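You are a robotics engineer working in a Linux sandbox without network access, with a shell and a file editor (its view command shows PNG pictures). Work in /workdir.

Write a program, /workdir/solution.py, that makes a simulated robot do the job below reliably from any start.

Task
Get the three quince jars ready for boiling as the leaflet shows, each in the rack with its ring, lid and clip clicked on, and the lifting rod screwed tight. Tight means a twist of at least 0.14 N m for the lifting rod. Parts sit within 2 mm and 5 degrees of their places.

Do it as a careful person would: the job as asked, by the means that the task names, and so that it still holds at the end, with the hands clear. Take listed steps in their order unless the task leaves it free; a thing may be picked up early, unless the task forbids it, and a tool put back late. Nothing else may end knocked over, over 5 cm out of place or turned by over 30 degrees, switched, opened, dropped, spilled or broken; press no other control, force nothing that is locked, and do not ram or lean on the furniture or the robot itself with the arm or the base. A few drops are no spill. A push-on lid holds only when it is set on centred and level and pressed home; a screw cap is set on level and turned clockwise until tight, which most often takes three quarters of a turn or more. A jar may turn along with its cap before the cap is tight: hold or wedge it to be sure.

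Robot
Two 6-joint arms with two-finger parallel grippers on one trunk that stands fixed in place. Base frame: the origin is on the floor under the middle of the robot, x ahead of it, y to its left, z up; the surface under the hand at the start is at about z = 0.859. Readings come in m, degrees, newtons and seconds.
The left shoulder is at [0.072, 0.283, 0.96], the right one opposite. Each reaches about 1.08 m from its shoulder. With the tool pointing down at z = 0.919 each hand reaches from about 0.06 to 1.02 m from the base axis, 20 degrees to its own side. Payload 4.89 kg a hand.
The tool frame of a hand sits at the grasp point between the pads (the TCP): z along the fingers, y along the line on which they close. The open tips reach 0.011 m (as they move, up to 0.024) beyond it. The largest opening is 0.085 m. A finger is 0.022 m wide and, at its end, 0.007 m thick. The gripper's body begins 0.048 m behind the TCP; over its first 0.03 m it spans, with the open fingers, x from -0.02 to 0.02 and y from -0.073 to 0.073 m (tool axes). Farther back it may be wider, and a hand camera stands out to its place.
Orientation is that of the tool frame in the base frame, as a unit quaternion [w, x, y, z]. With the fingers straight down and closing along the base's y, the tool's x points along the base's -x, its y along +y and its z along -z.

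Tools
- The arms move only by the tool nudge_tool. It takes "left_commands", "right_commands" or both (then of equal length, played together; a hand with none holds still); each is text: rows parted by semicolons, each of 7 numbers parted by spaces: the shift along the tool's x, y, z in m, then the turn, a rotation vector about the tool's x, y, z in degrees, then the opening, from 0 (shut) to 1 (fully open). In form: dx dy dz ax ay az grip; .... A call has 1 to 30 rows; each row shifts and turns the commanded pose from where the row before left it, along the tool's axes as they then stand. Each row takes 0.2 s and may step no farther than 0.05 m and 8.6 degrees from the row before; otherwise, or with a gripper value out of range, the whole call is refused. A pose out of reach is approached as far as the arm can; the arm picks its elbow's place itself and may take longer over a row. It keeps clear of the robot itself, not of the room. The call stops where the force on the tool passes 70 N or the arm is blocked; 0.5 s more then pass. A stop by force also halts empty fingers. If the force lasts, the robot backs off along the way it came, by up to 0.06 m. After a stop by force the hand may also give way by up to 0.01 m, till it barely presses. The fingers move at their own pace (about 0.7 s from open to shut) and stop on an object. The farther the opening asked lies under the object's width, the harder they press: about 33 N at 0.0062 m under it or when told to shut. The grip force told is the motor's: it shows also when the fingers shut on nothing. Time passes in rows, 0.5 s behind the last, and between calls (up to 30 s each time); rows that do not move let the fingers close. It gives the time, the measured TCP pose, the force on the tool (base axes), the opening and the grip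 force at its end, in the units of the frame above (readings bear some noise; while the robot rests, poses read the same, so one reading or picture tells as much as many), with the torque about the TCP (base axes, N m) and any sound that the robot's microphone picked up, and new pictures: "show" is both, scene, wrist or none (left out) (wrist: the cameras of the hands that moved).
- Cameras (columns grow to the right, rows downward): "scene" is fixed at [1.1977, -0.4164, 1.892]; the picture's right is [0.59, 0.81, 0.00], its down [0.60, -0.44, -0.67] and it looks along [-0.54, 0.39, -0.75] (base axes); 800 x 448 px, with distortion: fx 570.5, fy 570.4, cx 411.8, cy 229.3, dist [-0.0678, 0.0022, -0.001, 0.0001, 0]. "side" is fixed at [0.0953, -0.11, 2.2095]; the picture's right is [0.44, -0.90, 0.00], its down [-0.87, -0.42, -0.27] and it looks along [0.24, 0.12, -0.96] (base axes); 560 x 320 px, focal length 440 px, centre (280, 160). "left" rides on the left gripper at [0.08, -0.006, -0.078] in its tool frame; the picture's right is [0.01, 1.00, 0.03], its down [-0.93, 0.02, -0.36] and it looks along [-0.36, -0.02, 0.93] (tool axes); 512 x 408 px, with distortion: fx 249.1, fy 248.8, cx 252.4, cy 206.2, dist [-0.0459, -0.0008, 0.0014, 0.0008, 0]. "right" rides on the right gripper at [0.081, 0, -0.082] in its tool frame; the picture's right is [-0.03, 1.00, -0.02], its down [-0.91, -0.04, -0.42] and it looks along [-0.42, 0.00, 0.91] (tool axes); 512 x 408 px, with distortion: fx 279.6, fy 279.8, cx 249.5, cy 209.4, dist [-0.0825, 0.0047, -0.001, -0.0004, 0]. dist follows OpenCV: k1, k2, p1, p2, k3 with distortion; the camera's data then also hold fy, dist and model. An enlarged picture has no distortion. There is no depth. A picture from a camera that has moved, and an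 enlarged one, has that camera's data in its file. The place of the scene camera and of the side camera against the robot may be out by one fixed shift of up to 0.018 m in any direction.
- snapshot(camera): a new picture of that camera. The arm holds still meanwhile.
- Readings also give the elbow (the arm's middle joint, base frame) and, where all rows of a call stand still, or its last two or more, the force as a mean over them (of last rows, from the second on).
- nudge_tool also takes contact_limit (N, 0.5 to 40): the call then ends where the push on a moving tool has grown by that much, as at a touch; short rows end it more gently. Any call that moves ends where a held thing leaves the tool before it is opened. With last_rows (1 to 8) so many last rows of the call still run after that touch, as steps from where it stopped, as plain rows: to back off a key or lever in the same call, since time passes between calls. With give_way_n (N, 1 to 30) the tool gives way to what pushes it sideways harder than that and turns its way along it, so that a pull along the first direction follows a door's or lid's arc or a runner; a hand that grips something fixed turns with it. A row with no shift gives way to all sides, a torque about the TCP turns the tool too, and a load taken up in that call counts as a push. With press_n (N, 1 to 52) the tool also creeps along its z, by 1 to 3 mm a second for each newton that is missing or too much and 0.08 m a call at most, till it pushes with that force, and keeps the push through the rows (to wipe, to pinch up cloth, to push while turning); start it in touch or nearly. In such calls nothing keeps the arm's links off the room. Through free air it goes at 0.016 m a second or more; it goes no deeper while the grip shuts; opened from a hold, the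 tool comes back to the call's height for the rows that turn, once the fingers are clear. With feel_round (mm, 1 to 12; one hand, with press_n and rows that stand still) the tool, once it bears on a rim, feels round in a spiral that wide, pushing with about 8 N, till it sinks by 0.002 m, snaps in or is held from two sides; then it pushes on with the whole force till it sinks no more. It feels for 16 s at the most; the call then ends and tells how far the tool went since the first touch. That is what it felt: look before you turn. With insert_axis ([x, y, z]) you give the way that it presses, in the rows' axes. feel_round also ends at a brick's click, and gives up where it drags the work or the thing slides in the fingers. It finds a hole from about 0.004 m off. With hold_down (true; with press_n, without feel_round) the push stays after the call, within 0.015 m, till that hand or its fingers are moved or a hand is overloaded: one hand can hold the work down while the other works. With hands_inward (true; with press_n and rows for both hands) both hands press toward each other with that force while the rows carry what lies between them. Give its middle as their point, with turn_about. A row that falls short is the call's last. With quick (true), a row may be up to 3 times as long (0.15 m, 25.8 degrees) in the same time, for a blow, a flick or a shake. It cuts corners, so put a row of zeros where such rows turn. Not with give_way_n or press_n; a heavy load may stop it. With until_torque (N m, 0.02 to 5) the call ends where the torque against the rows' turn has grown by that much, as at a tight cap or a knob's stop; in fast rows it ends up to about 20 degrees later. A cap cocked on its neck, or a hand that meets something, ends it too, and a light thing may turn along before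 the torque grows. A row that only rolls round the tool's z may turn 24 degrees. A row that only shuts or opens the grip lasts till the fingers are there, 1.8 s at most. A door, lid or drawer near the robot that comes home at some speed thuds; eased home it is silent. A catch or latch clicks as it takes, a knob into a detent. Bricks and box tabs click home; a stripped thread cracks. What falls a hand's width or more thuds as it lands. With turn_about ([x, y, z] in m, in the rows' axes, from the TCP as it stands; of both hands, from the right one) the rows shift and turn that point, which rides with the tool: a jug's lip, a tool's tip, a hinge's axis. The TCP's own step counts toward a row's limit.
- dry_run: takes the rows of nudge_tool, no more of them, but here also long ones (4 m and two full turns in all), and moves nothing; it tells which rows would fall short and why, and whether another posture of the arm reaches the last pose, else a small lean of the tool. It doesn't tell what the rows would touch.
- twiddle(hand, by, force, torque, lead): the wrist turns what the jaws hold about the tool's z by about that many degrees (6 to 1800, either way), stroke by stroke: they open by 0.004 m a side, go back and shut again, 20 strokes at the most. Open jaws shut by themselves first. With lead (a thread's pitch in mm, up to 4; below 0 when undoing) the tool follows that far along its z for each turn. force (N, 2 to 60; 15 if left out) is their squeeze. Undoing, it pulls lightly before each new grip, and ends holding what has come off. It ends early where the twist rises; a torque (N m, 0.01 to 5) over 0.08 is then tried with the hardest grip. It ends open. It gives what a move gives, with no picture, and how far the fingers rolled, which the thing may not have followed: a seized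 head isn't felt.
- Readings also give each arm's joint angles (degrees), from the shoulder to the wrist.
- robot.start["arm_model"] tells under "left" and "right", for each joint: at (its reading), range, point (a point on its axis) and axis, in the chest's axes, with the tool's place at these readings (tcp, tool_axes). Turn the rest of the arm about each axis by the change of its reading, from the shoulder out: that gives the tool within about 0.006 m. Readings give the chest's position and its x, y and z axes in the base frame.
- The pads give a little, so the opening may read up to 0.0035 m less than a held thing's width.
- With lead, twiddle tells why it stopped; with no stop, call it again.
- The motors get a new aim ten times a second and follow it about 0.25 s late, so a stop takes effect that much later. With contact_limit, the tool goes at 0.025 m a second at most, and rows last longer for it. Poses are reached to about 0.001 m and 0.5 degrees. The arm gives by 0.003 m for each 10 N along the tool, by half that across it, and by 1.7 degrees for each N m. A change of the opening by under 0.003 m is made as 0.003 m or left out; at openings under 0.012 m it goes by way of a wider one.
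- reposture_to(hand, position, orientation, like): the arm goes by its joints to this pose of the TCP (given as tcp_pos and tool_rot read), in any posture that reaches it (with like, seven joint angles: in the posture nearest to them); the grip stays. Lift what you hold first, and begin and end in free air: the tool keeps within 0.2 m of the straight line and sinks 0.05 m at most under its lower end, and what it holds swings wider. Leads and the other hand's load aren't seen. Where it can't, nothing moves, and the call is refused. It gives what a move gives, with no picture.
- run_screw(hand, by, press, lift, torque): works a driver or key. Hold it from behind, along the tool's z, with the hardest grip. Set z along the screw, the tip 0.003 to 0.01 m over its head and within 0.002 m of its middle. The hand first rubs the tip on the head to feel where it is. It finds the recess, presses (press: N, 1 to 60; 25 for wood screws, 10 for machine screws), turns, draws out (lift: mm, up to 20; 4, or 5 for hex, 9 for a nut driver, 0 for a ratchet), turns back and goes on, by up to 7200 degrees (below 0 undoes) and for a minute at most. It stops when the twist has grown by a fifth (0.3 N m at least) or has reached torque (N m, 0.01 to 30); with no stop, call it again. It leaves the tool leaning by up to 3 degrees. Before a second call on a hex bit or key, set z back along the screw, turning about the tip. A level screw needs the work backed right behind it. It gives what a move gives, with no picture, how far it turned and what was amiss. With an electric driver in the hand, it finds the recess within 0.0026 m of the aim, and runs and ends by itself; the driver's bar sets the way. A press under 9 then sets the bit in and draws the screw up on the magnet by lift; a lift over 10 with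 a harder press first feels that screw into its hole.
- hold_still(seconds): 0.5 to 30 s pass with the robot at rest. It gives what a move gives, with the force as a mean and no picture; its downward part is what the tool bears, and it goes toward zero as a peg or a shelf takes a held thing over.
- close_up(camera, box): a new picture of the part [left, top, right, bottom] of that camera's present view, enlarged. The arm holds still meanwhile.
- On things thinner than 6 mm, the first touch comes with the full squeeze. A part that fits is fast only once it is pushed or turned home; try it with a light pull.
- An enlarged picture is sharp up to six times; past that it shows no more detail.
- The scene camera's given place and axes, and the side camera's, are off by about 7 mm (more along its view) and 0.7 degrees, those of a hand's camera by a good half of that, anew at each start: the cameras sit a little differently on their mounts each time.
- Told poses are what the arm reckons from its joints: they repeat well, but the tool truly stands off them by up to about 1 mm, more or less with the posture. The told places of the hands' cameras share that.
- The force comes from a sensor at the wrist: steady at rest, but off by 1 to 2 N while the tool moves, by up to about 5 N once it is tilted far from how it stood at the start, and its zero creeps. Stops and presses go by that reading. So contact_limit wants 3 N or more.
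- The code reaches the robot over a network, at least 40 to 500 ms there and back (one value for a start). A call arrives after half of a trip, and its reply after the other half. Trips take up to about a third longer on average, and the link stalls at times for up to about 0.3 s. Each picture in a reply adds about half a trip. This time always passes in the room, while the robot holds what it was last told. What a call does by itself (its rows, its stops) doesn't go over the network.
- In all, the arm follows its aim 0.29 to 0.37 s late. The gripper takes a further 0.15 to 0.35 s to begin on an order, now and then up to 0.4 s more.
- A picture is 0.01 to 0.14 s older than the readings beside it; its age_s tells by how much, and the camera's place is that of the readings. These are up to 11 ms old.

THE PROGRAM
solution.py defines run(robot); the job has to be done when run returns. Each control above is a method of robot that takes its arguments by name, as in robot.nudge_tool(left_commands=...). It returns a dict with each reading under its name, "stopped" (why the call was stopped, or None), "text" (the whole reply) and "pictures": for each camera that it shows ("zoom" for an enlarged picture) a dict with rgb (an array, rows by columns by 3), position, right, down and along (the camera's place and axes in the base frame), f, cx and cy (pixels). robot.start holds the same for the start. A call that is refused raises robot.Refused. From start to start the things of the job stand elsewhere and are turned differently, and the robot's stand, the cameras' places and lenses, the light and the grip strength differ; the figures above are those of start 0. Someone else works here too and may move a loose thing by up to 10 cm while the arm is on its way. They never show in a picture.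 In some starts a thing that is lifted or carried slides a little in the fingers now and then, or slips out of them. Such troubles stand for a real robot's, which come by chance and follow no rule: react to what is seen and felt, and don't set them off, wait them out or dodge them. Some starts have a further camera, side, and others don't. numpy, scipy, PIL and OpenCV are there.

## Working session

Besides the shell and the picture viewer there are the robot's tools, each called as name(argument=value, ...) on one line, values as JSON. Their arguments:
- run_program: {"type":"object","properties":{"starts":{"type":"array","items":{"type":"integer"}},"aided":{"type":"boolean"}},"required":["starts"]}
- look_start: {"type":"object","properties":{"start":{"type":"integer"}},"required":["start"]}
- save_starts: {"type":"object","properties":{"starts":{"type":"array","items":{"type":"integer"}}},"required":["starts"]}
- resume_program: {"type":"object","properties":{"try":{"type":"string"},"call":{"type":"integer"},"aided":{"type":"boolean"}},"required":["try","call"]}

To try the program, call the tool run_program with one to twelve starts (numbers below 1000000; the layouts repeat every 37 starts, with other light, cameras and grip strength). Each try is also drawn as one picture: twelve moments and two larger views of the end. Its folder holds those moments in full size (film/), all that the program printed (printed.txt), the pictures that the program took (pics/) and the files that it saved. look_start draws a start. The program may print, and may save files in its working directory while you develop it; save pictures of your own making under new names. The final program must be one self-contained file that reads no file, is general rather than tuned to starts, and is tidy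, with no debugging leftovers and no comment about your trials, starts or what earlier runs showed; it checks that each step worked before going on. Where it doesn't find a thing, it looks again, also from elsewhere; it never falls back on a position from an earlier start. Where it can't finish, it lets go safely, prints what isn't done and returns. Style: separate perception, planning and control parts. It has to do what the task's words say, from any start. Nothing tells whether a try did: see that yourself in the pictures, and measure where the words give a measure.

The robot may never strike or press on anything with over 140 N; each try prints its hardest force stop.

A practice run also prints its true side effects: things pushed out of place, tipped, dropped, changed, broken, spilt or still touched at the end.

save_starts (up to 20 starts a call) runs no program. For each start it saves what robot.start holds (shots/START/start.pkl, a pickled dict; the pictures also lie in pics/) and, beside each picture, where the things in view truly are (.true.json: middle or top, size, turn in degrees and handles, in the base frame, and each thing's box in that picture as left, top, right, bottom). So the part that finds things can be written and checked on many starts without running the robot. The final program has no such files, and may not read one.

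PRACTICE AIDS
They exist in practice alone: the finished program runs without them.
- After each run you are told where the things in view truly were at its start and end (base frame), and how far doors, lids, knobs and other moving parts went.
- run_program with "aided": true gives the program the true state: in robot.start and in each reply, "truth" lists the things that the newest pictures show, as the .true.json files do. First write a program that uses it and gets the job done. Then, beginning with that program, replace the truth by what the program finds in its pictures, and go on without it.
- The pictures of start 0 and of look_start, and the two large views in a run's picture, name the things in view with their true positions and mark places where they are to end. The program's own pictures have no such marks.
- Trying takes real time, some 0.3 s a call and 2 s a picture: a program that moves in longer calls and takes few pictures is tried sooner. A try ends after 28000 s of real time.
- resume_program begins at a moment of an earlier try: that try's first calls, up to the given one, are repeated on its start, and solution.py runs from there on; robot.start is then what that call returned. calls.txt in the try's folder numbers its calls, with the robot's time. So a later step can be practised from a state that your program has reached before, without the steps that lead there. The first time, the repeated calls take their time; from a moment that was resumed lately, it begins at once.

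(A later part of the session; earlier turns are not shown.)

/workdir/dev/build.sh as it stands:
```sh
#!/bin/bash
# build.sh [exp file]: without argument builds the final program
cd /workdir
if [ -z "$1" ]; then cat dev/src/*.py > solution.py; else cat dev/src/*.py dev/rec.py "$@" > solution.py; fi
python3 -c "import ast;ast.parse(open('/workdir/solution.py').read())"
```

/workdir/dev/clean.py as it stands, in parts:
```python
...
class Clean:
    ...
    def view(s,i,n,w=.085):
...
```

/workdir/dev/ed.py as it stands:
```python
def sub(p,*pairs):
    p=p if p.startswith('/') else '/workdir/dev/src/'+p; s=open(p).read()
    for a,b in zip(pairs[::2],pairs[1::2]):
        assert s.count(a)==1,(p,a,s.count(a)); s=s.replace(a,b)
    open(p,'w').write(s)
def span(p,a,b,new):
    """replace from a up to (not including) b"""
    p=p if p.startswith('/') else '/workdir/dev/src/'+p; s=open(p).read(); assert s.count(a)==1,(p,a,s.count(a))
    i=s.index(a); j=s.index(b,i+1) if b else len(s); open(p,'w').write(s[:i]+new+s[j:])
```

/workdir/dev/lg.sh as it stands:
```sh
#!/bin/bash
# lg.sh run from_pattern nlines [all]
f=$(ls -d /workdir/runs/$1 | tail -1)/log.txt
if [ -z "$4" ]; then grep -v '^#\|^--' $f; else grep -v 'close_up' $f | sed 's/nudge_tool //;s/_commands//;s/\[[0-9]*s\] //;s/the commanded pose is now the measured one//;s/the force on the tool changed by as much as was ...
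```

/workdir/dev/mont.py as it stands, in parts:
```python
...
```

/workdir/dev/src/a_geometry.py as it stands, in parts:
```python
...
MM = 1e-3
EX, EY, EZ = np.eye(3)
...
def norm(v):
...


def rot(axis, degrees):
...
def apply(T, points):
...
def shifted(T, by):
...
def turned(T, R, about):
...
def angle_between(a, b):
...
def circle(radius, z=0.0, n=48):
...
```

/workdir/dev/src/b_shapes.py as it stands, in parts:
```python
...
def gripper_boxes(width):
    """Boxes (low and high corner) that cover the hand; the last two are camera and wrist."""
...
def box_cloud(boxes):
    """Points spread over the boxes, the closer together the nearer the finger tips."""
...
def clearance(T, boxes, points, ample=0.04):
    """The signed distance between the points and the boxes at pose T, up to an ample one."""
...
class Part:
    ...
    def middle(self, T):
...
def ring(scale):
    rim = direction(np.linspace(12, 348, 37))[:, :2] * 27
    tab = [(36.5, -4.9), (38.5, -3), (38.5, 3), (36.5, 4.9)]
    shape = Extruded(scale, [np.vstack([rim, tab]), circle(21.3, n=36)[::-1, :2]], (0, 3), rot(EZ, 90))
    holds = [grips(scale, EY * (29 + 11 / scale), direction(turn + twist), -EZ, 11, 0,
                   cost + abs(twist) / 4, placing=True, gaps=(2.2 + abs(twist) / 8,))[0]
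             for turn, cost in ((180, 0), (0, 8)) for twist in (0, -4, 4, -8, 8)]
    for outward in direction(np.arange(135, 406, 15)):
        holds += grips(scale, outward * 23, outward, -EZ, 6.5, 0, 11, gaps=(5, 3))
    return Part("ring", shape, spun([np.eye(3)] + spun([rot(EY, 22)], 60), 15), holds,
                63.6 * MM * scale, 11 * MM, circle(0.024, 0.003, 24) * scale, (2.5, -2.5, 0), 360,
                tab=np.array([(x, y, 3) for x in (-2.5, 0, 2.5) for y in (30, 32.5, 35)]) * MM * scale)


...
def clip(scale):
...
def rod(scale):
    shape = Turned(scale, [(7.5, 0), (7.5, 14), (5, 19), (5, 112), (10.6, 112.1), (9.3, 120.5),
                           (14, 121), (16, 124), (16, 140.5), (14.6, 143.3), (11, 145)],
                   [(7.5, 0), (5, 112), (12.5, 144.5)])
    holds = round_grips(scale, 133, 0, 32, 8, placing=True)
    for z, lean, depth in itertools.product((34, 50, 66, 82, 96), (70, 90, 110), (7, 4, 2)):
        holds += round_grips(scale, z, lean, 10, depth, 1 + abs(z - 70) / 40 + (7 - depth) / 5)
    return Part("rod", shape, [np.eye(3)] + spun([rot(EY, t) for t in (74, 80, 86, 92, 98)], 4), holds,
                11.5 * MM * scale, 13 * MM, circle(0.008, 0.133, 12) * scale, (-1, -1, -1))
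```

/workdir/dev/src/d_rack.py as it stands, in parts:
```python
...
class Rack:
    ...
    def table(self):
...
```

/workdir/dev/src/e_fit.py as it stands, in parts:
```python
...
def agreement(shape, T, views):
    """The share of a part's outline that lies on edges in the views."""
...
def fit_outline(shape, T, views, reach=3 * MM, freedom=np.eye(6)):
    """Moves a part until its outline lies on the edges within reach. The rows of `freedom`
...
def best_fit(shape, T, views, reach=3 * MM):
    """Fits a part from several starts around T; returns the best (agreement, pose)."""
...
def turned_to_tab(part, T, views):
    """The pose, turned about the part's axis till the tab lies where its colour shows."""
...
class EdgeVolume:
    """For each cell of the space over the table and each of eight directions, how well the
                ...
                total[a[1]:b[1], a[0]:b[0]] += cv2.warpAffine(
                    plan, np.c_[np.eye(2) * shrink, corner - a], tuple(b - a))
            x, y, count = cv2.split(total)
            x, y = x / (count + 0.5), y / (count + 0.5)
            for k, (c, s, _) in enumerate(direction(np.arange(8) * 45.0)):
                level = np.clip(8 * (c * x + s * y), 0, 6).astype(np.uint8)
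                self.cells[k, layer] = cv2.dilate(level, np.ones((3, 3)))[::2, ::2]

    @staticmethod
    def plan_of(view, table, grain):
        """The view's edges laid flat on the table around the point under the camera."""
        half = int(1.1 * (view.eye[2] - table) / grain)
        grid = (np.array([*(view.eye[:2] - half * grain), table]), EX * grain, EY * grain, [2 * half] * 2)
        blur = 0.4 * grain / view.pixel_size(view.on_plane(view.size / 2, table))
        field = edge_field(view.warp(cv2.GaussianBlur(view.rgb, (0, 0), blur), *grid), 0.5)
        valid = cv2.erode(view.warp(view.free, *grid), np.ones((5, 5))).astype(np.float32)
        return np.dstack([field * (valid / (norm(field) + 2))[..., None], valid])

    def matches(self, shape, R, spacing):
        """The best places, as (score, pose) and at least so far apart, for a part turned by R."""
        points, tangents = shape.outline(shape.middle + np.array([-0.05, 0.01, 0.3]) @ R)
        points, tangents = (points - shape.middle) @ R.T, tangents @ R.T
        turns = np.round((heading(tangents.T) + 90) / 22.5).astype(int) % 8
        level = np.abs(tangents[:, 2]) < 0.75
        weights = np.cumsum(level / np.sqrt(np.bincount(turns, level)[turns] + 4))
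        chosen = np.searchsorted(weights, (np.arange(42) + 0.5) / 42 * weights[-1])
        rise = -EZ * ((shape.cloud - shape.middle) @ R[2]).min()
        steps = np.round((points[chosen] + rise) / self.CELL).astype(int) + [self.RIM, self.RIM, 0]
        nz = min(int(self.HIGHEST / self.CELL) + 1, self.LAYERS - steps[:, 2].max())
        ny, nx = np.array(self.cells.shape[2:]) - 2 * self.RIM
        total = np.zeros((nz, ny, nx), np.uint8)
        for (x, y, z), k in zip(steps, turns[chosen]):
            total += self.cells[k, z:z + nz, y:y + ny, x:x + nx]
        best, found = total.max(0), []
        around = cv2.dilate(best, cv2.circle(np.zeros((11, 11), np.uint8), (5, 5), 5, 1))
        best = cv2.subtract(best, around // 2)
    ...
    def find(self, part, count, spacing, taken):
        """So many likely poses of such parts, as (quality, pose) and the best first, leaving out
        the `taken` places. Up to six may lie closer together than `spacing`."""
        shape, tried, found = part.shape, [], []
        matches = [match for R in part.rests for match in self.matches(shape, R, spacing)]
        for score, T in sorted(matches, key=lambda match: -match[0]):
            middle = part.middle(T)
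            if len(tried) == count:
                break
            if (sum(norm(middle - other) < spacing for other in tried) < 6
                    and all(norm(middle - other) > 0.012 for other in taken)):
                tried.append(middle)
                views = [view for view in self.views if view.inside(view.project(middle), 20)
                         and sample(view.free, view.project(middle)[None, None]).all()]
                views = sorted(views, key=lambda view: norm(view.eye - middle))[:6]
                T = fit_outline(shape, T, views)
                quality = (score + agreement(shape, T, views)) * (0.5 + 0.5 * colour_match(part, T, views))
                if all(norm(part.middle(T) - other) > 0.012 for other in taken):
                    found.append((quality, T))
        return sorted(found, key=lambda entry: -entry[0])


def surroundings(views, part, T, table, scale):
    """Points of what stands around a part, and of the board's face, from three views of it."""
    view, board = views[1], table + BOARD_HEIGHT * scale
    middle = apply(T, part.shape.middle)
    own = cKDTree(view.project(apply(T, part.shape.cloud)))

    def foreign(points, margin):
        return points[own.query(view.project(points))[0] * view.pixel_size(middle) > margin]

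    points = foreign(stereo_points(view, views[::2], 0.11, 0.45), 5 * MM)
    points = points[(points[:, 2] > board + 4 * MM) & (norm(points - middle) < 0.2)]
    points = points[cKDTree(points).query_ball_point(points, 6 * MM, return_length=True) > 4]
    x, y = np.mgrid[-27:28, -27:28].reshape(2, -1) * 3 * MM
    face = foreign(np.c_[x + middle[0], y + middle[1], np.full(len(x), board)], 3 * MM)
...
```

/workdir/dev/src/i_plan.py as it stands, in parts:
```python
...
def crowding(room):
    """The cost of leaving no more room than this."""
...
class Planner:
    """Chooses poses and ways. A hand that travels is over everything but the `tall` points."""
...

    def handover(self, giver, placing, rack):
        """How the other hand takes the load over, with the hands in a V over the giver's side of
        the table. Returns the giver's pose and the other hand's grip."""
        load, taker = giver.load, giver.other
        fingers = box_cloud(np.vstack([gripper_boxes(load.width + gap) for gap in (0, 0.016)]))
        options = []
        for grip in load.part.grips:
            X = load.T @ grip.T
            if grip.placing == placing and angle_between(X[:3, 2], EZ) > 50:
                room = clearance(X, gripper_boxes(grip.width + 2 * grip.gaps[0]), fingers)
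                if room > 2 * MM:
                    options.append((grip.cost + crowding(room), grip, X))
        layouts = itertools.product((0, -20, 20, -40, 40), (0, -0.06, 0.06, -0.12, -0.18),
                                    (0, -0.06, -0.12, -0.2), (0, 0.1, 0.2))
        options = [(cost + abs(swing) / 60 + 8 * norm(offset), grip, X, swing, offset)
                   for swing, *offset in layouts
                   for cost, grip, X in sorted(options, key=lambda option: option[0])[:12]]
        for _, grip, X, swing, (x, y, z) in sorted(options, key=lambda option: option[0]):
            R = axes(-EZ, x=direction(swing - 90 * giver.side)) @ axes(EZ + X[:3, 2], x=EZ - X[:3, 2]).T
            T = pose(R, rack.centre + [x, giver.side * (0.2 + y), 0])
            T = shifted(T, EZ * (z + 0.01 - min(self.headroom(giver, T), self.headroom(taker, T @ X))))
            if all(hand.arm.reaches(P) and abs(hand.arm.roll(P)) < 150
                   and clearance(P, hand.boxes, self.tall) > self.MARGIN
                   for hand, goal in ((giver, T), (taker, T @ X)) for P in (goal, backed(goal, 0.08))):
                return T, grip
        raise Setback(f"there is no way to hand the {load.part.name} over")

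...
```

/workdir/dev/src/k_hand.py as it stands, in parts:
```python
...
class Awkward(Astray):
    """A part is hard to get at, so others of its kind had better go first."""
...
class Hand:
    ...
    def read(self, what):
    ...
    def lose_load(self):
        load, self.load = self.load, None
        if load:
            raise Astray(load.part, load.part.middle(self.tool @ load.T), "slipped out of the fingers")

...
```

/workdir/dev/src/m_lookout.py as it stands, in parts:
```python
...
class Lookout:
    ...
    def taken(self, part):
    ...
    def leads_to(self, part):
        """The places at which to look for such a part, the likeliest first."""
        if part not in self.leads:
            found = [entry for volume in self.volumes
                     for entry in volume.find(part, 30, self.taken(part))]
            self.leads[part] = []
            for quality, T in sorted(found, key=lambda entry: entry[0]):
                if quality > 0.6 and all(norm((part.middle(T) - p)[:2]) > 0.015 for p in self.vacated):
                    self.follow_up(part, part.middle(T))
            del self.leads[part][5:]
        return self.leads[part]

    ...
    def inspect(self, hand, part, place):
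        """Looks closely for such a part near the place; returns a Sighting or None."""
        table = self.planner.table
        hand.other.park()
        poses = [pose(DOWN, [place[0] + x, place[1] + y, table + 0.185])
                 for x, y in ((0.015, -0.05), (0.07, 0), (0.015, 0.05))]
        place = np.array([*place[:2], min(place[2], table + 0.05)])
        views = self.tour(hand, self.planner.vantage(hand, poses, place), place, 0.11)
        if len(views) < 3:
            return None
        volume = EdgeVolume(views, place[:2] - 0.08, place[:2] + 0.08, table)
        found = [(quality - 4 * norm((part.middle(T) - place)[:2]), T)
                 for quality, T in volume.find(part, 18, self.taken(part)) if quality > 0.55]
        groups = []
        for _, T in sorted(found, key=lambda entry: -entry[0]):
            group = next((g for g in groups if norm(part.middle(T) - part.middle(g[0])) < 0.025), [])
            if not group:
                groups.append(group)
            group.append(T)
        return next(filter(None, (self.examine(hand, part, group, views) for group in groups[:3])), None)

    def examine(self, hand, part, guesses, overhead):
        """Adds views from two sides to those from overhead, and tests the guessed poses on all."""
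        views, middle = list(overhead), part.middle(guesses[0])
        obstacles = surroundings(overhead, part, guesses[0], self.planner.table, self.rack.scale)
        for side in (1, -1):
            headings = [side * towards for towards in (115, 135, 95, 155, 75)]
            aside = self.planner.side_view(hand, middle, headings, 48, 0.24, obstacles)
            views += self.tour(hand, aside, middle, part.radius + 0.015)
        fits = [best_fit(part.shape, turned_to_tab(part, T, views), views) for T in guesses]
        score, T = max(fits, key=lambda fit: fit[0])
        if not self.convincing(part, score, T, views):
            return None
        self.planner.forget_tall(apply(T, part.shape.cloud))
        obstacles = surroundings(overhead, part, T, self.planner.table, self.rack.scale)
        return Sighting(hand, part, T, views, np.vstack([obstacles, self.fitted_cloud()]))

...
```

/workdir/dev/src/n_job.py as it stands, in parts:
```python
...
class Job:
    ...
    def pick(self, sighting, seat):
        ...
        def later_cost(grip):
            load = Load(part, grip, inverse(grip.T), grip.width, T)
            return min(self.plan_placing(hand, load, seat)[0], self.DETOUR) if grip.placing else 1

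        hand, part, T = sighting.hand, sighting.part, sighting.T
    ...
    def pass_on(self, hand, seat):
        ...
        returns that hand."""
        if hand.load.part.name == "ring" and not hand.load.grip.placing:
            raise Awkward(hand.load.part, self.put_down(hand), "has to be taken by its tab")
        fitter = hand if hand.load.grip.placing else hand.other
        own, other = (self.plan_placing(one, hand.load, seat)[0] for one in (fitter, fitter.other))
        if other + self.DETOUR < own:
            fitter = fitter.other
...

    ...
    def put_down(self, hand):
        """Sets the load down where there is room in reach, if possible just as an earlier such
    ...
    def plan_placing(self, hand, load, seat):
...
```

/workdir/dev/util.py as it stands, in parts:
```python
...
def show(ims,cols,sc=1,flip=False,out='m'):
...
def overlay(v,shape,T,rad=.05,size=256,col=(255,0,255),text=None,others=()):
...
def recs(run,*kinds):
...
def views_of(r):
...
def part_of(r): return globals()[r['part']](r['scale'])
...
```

```bash
cd /workdir && python3 - <<'E'
import sys; sys.path.insert(0,'dev')
from ed import *
sub('m_lookout.py','volume.find(part, 30, self.taken(part))','volume.find(part, 30, 0.025, self.taken(part))')
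span('m_lookout.py','''        found = [(quality - 4 * norm''','    def examine(self','''        groups = volume.guesses(part, place, self.taken(part))
        return next(filter(None, (self.examine(hand, part, group, views) for group in groups)), None)

''')
sub('e_fit.py','''        return sorted(found, key=lambda entry: -entry[0])
''','''        return sorted(found, key=lambda entry: -entry[0])

    def guesses(self, part, place, taken):
        """For each of the likeliest such parts near the place, the different poses it may have."""
        found = [(quality - 4 * norm((part.middle(T) - place)[:2]), T)
                 for quality, T in self.find(part, 42, 0.009, taken) if quality > 0.55]
        groups = []
        for _, T in sorted(found, key=lambda entry: -entry[0]):
            group = next((g for g in groups if norm(part.middle(T) - part.middle(g[0])) < 0.025), [])
            if not group:
                groups.append(group)
            cloud = cKDTree(apply(T, part.shape.cloud))
            if all(cloud.query(apply(other, part.shape.cloud))[0].max() > 3 * MM for other in group):
                group.append(T)
        return [group[:8] for group in groups[:3]]
''')
span('i_plan.py','    def handover(self','        layouts = itertools','''    @staticmethod
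    def takeovers(load, placing):
        """The grips that are left free for the other hand, as (cost, grip, its pose in the
        holding hand's frame) and the best first."""
        fingers = box_cloud(np.vstack([gripper_boxes(load.width + gap) for gap in (0, 0.016)]))
        options = []
        for grip in load.part.grips:
            X = load.T @ grip.T
            if grip.placing == placing and angle_between(X[:3, 2], EZ) > 50:
                room = clearance(X, gripper_boxes(grip.width + 2 * grip.gaps[0]), fingers)
                if room > 2 * MM:
                    options.append((grip.cost + crowding(room), grip, X))
        return sorted(options, key=lambda option: option[0])[:12]

    def handover(self, giver, placing, rack):
        """How the other hand takes the load over, with the hands in a V over the giver's side of
        the table. Returns the giver's pose and the other hand's grip."""
        load, taker = giver.load, giver.other
        takeovers = self.takeovers(load, placing)
''')
sub('i_plan.py','''                   for swing, *offset in layouts
                   for cost, grip, X in sorted(options, key=lambda option: option[0])[:12]]
''','''                   for swing, *offset in layouts for cost, grip, X in takeovers]
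''')
sub('n_job.py','''            return min(self.plan_placing(hand, load, seat)[0], self.DETOUR) if grip.placing else 1
''','''            if grip.placing:
                return min(self.plan_placing(hand, load, seat)[0], self.DETOUR)
            return 1 if self.planner.takeovers(load, True) else 2 * self.DETOUR
''','''        if hand.load.part.name == "ring" and not hand.load.grip.placing:
            raise Awkward(hand.load.part, self.put_down(hand), "has to be taken by its tab")
''','''        if not hand.load.grip.placing and not self.planner.takeovers(hand.load, True):
            raise Awkward(hand.load.part, self.put_down(hand), "has to be taken another way")
''')
sub('b_shapes.py','outward, -EZ, 6.5, 0, 11, gaps','outward, -EZ, 6.5, 0, 2, gaps')
E
cat > dev/t_81.py <<'E'
from clean import *
C=Clean('031_start81'); part=clip(C.rack.scale)
for a in (347,422,577):
  vs=[C.view(i,'left') for i in range(a,a+5)]; true=np.array([.46,.32,.882])
  for place in (true,true+[.011,-.014,-.012],true+[.0125,-.013,-.012]):
    vol=EdgeVolume(vs[:3],place[:2]-.08,place[:2]+.08,C.rack.table); t=time.time()
    G=vol.guesses(part,place,[]); print(a,[[round(float(best_fit(part.shape,T,vs)[0]),2) for T in g] for g in G[:2]],round(time.time()-t))
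E
cd dev && python3 t_81.py
```

```text
347 [[0.66, 0.41, 0.4, 0.4, 0.22, 0.21, 0.26], [0.25, 0.25, 0.22, 0.22, 0.23, 0.22, 0.24, 0.23]] 5
347 [[0.66, 0.4, 0.4, 0.66, 0.21, 0.41, 0.2, 0.21], [0.24, 0.25, 0.24, 0.22, 0.22, 0.23, 0.2, 0.24]] 5
347 [[0.66, 0.4, 0.4, 0.66, 0.66, 0.22, 0.27, 0.21], [0.24, 0.21, 0.24, 0.23, 0.25, 0.21]] 4
422 [[0.68, 0.42, 0.42, 0.68, 0.21, 0.21, 0.21, 0.22], [0.24, 0.22, 0.25, 0.23, 0.23, 0.24]] 5
422 [[0.68, 0.42, 0.42, 0.22, 0.21, 0.22, 0.27, 0.21], [0.23, 0.25, 0.23, 0.24, 0.22, 0.22, 0.25]] 5
422 [[0.68, 0.42, 0.42, 0.68, 0.68, 0.21, 0.22, 0.21], [0.23, 0.25, 0.25, 0.22, 0.22, 0.21]] 5
577 [[0.66, 0.4, 0.4, 0.21, 0.27, 0.21, 0.27, 0.21], [0.24, 0.25, 0.21, 0.23]] 4
577 [[0.66, 0.4, 0.4, 0.4, 0.66, 0.21, 0.27, 0.22], [0.25, 0.23, 0.23, 0.25]] 4
577 [[0.66, 0.4, 0.4, 0.21, 0.27, 0.21, 0.2, 0.26], [0.25, 0.24, 0.21]] 4
```

```bash
cd /workdir
cat > dev/t_reg.py <<'E'
from util import *
cv2.setNumThreads(1)
runs=[r.split('/')[-1] for p in ('026','027','032') for r in sorted(glob.glob(f'/workdir/runs/{p}_*'))][int(sys.argv[1])::2]
for run in runs:
    for k,r in enumerate(recs(run,'sighting')):
        part=part_of(r)
        if part.name in('jar','lid','ring') and angle_between(r['T'][:3,2],EZ)<6 and k%3: continue
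        vs=views_of(r); place=part.middle(r['T']); st=[s for s in recs(run,'state') if s['n']<=r['n']][-1]
        taken=[part.middle(st['rack'][0]@T) for n,_,T in st['fitted'] if n==part.name]; t=time.time()
        G=EdgeVolume(vs[:3],place[:2]-.08,place[:2]+.08,r['table']).guesses(part,place,taken)
        g=next((i for i,g in enumerate(G) if norm(part.middle(g[0])-place)<.03),None)
        if g is None: print(run,r['n'],part.name,'NONE',flush=True); continue
        fits=[best_fit(part.shape,turned_to_tab(part,T,vs),vs) for T in G[g]]; sc,T=max(fits,key=lambda f:f[0])
        d=cKDTree(apply(T,part.shape.cloud)).query(apply(r['T'],part.shape.cloud))[0].max()
        print(run,r['n'],part.name,'group',g,'n',len(fits),'score %.2f old %.2f'%(sc,agreement(part.shape,r['T'],vs)),'mid %.1f'%(norm(part.middle(T)-place)*1e3),'BAD' if d>.0035 or g else 'ok',round(time.time()-t),flush=True)
E
cd dev; export OMP_NUM_THREADS=1; (python3 t_reg.py 0 > /tmp/r0.txt 2>&1 &  python3 t_reg.py 1 > /tmp/r1.txt 2>&1; wait); cat /tmp/r?.txt | grep -c ' ok '; cat /tmp/r?.txt | grep -v ' ok '
```

```text
187
027_start18 910 rod group 0 n 8 score 0.47 old 0.47 mid 3.7 BAD 4
027_start44 444 lid group 0 n 8 score 0.68 old 0.60 mid 3.4 BAD 4
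```

```bash
cd /workdir && W=190 dev/lg.sh 027_start18 '== rod' 14; grep -h "== seen" runs/02[67]_*/log.txt runs/032*/log.txt | awk '{print $3,$5}' | sort | awk '{a[$1]=a[$1]" "$2} END{for(k in a){print k, substr(a[k],1,80)}}'
```

```text
== rod 3 call 898 cpu 212
== inspect left rod [0.4447,0.4327,0.886]
== seen rod score 0.47 [0.42,0.45,0.42,0.46,0.4] col 1.00 tilt 88 yaw 97 ERR [-1.7,-1.5,1.5] true tilt 86 yaw -83
== grip cost 2.6 placing False w 10 open 26 lean 23 roll 49 room 6.5
== confirm [-0.3,1.0,0.0]
== handover [0.5696,0.2914,1.0988] [0.0,-0.5745,-0.8185] True
== held score 0.66 [0.63,0.71,0.3,0.51] d [-0.4,-0.6,1.6] [-0.0,-1.7,-0.0] tilt 33 yaw -73 ERR [-0.3,0.8,-0.7] true tilt 33 yaw 104
== held score 0.69 [0.62,0.67] d [0.2,-0.5,0.1] [-0.1,-0.4,-0.0] tilt 1 yaw 48 ERR [0.2,-0.4,-0.8] true tilt 0 yaw -135
== held score 0.71 [0.59,0.73] d [-0.4,0.0,0.2] [-0.3,-0.0,-0.0] tilt 0 yaw 48 ERR [0.1,-0.4,-1.2] true tilt 0 yaw -135
== lowered,high by 5.8
jar  0.55 0.58 0.59 0.65 0.66 0.67 0.73 0.73 0.74 0.74 0.74 0.75 0.75 0.75 0.75 0.76
clip  0.20 0.23 0.24 0.26 0.30 0.33 0.55 0.59 0.64 0.64 0.65 0.65 0.65 0.66 0.66 0.66
rod  0.47 0.53 0.54 0.55 0.57 0.58 0.58 0.59 0.59 0.61 0.61 0.63 0.63 0.63 0.64 0.64
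lid  0.17 0.22 0.25 0.26 0.26 0.27 0.33 0.44 0.52 0.53 0.54 0.55 0.56 0.57 0.57 0.58
ring  0.75 0.76 0.76 0.76 0.77 0.77 0.77 0.77 0.78 0.78 0.79 0.79 0.79 0.79 0.79 0.79
```

```bash
cd /workdir/dev && cat > t_rod.py <<'E'
from util import *
r=[r for r in recs('027_start18','sighting') if r['n']==910][0]; part=part_of(r); vs=views_of(r); T=r['T']
T2=shifted(T,np.array(r['true']['centre'])-part.middle(T)); s2,T2=best_fit(part.shape,T2,vs); print(s2,(part.middle(T2)-r['true']['centre'])*1e3)
rng=np.random.default_rng(0); R=[]
for i in range(30):
    P=fit_outline(part.shape,shifted(turned(T,rot(rng.normal(size=3),2),part.middle(T)),rng.normal(size=3)*.002),vs,1.2*MM); R.append((agreement(part.shape,P,vs),P))
s3,T3=max(R,key=lambda e:e[0]); print(np.round(sorted(e[0] for e in R),2),(part.middle(T3)-r['true']['centre'])*1e3)
show([overlay(v,part.shape,T,.08,400) for v in (vs[1],vs[3],vs[4])],3)
E
python3 t_rod.py
```

```text
0.4592257203156419 [-0.289 -0.319 -0.283]
[0.28 0.29 0.32 0.34 0.35 0.36 0.36 0.36 0.37 0.41 0.41 0.42 0.43 0.44 0.44 0.44 0.44 0.44 0.44 0.44 0.45 0.46 0.46 0.46 0.46 0.46 0.46 0.47 0.47 0.47] [-1.812 -1.496  2.113]
```

View /workdir/view/m.png

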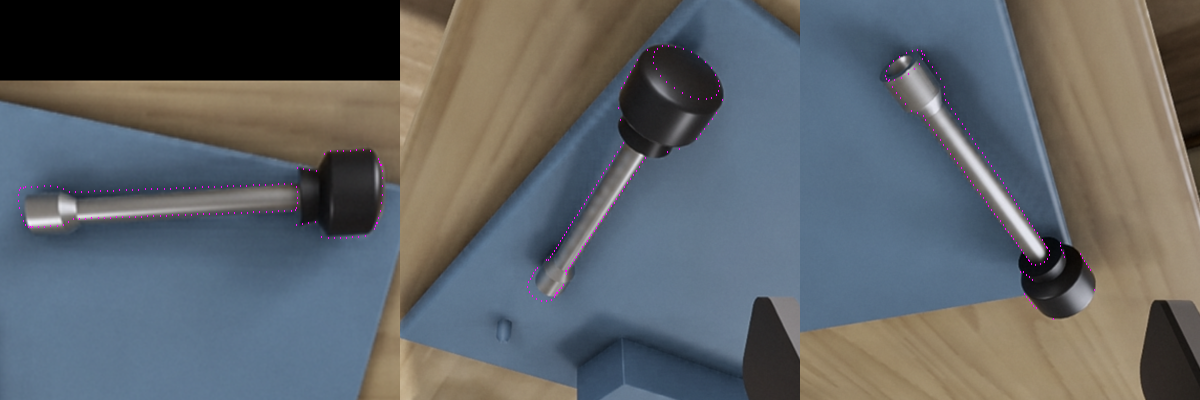

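```bash
cd /workdir && python3 - <<'E'
import sys; sys.path.insert(0,'dev')
from ed import *
sub('b_shapes.py',"circle(0.008, 0.133, 12) * scale, (-1, -1, -1))","circle(0.008, 0.133, 12) * scale, (-1, -1, -1), likeness=0.4)")
import glob,re
for f in sorted(glob.glob('runs/0*/log.txt')):
    L=open(f).read().split('\n')
    for i,l in enumerate(L):
        if 'slipped out' in l and 'SETBACK' in l:
            prev=[x for x in L[:i] if x.startswith('==')][-1].split()[1]; p=re.search(r'p=(\[[^]]*\])',[x for x in L[:i] if ' p=' in x][-1]).group(1)
            nxt=[x for x in L[i:] if x.startswith('== seen') or 'nothing' in x][:1]
            m=nxt and re.search(r'score (\S+).* at (\[[^]]*\]) tilt (\d+)',nxt[0])
            print(f.split('/')[1],l.split()[3],'after',prev,[round(v,2) for v in eval(p)],'->',m and m.groups())
E
```

```text
016_start0 lid after confirm [0.52, 0.15, 0.99] -> ('0.62', '[0.501, 0.147, 0.931]', '13')
016_start0 lid after confirm [0.52, 0.15, 1.02] -> ('0.56', '[0.502, 0.147, 0.923]', '1')
017_start2 ring after confirm [0.69, -0.24, 1.01] -> ('0.85', '[0.673, -0.234, 0.879]', '1')
017_start29 jar after confirm [0.6, 0.25, 1.06] -> ('0.86', '[0.606, 0.265, 0.917]', '0')
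020_start27 lid after confirm [0.49, -0.06, 1.02] -> ('0.66', '[0.489, -0.057, 0.886]', '0')
020_start27 clip after confirm [0.76, 0.3, 1.02] -> ('0.46', '[0.757, 0.204, 0.89]', '164')
020_start3 lid after confirm [0.57, -0.15, 1.01] -> ('0.71', '[0.566, -0.143, 0.887]', '1')
020_start6 clip after confirm [0.59, 0.38, 1.0] -> ('0.72', '[0.568, 0.391, 0.871]', '90')
021_start5 clip after handover [0.73, 0.22, 1.02] -> ('0.67', '[0.728, 0.179, 0.867]', '90')
022_start19 ring after confirm [0.49, -0.39, 1.01] -> ('0.81', '[0.527, -0.421, 0.894]', '3')
022_start4 ring after held [0.65, -0.01, 0.99] -> ('0.58', '[0.613, -0.005, 0.927]', '0')
026_start22 ring after confirm [0.73, -0.37, 1.0] -> ('0.81', '[0.708, -0.369, 0.889]', '1')
026_start22 ring after confirm [0.74, -0.28, 1.0] -> ('0.81', '[0.716, -0.28, 0.889]', '1')
026_start34 jar after confirm [0.59, 0.42, 1.04] -> ('0.82', '[0.606, 0.433, 0.902]', '0')
026_start36 ring after confirm [0.52, -0.25, 0.98] -> ('0.79', '[0.548, -0.249, 0.872]', '1')
026_start36 lid after confirm [0.39, -0.23, 0.97] -> ('0.63', '[0.385, -0.215, 0.868]', '0')
027_start32 ring after confirm [0.74, -0.2, 1.0] -> ('0.85', '[0.802, -0.225, 0.867]', '1')
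032_start77 jar after confirm [0.57, 0.54, 1.03] -> ('0.67', '[0.563, 0.622, 0.897]', '88')
032_start77 jar after handover [0.59, 0.5, 1.04] -> None
```

```bash
cd /workdir && dev/build.sh dev/dbg.py && cp -r dev/src dev/old/src033
```

```text
(no output)
```

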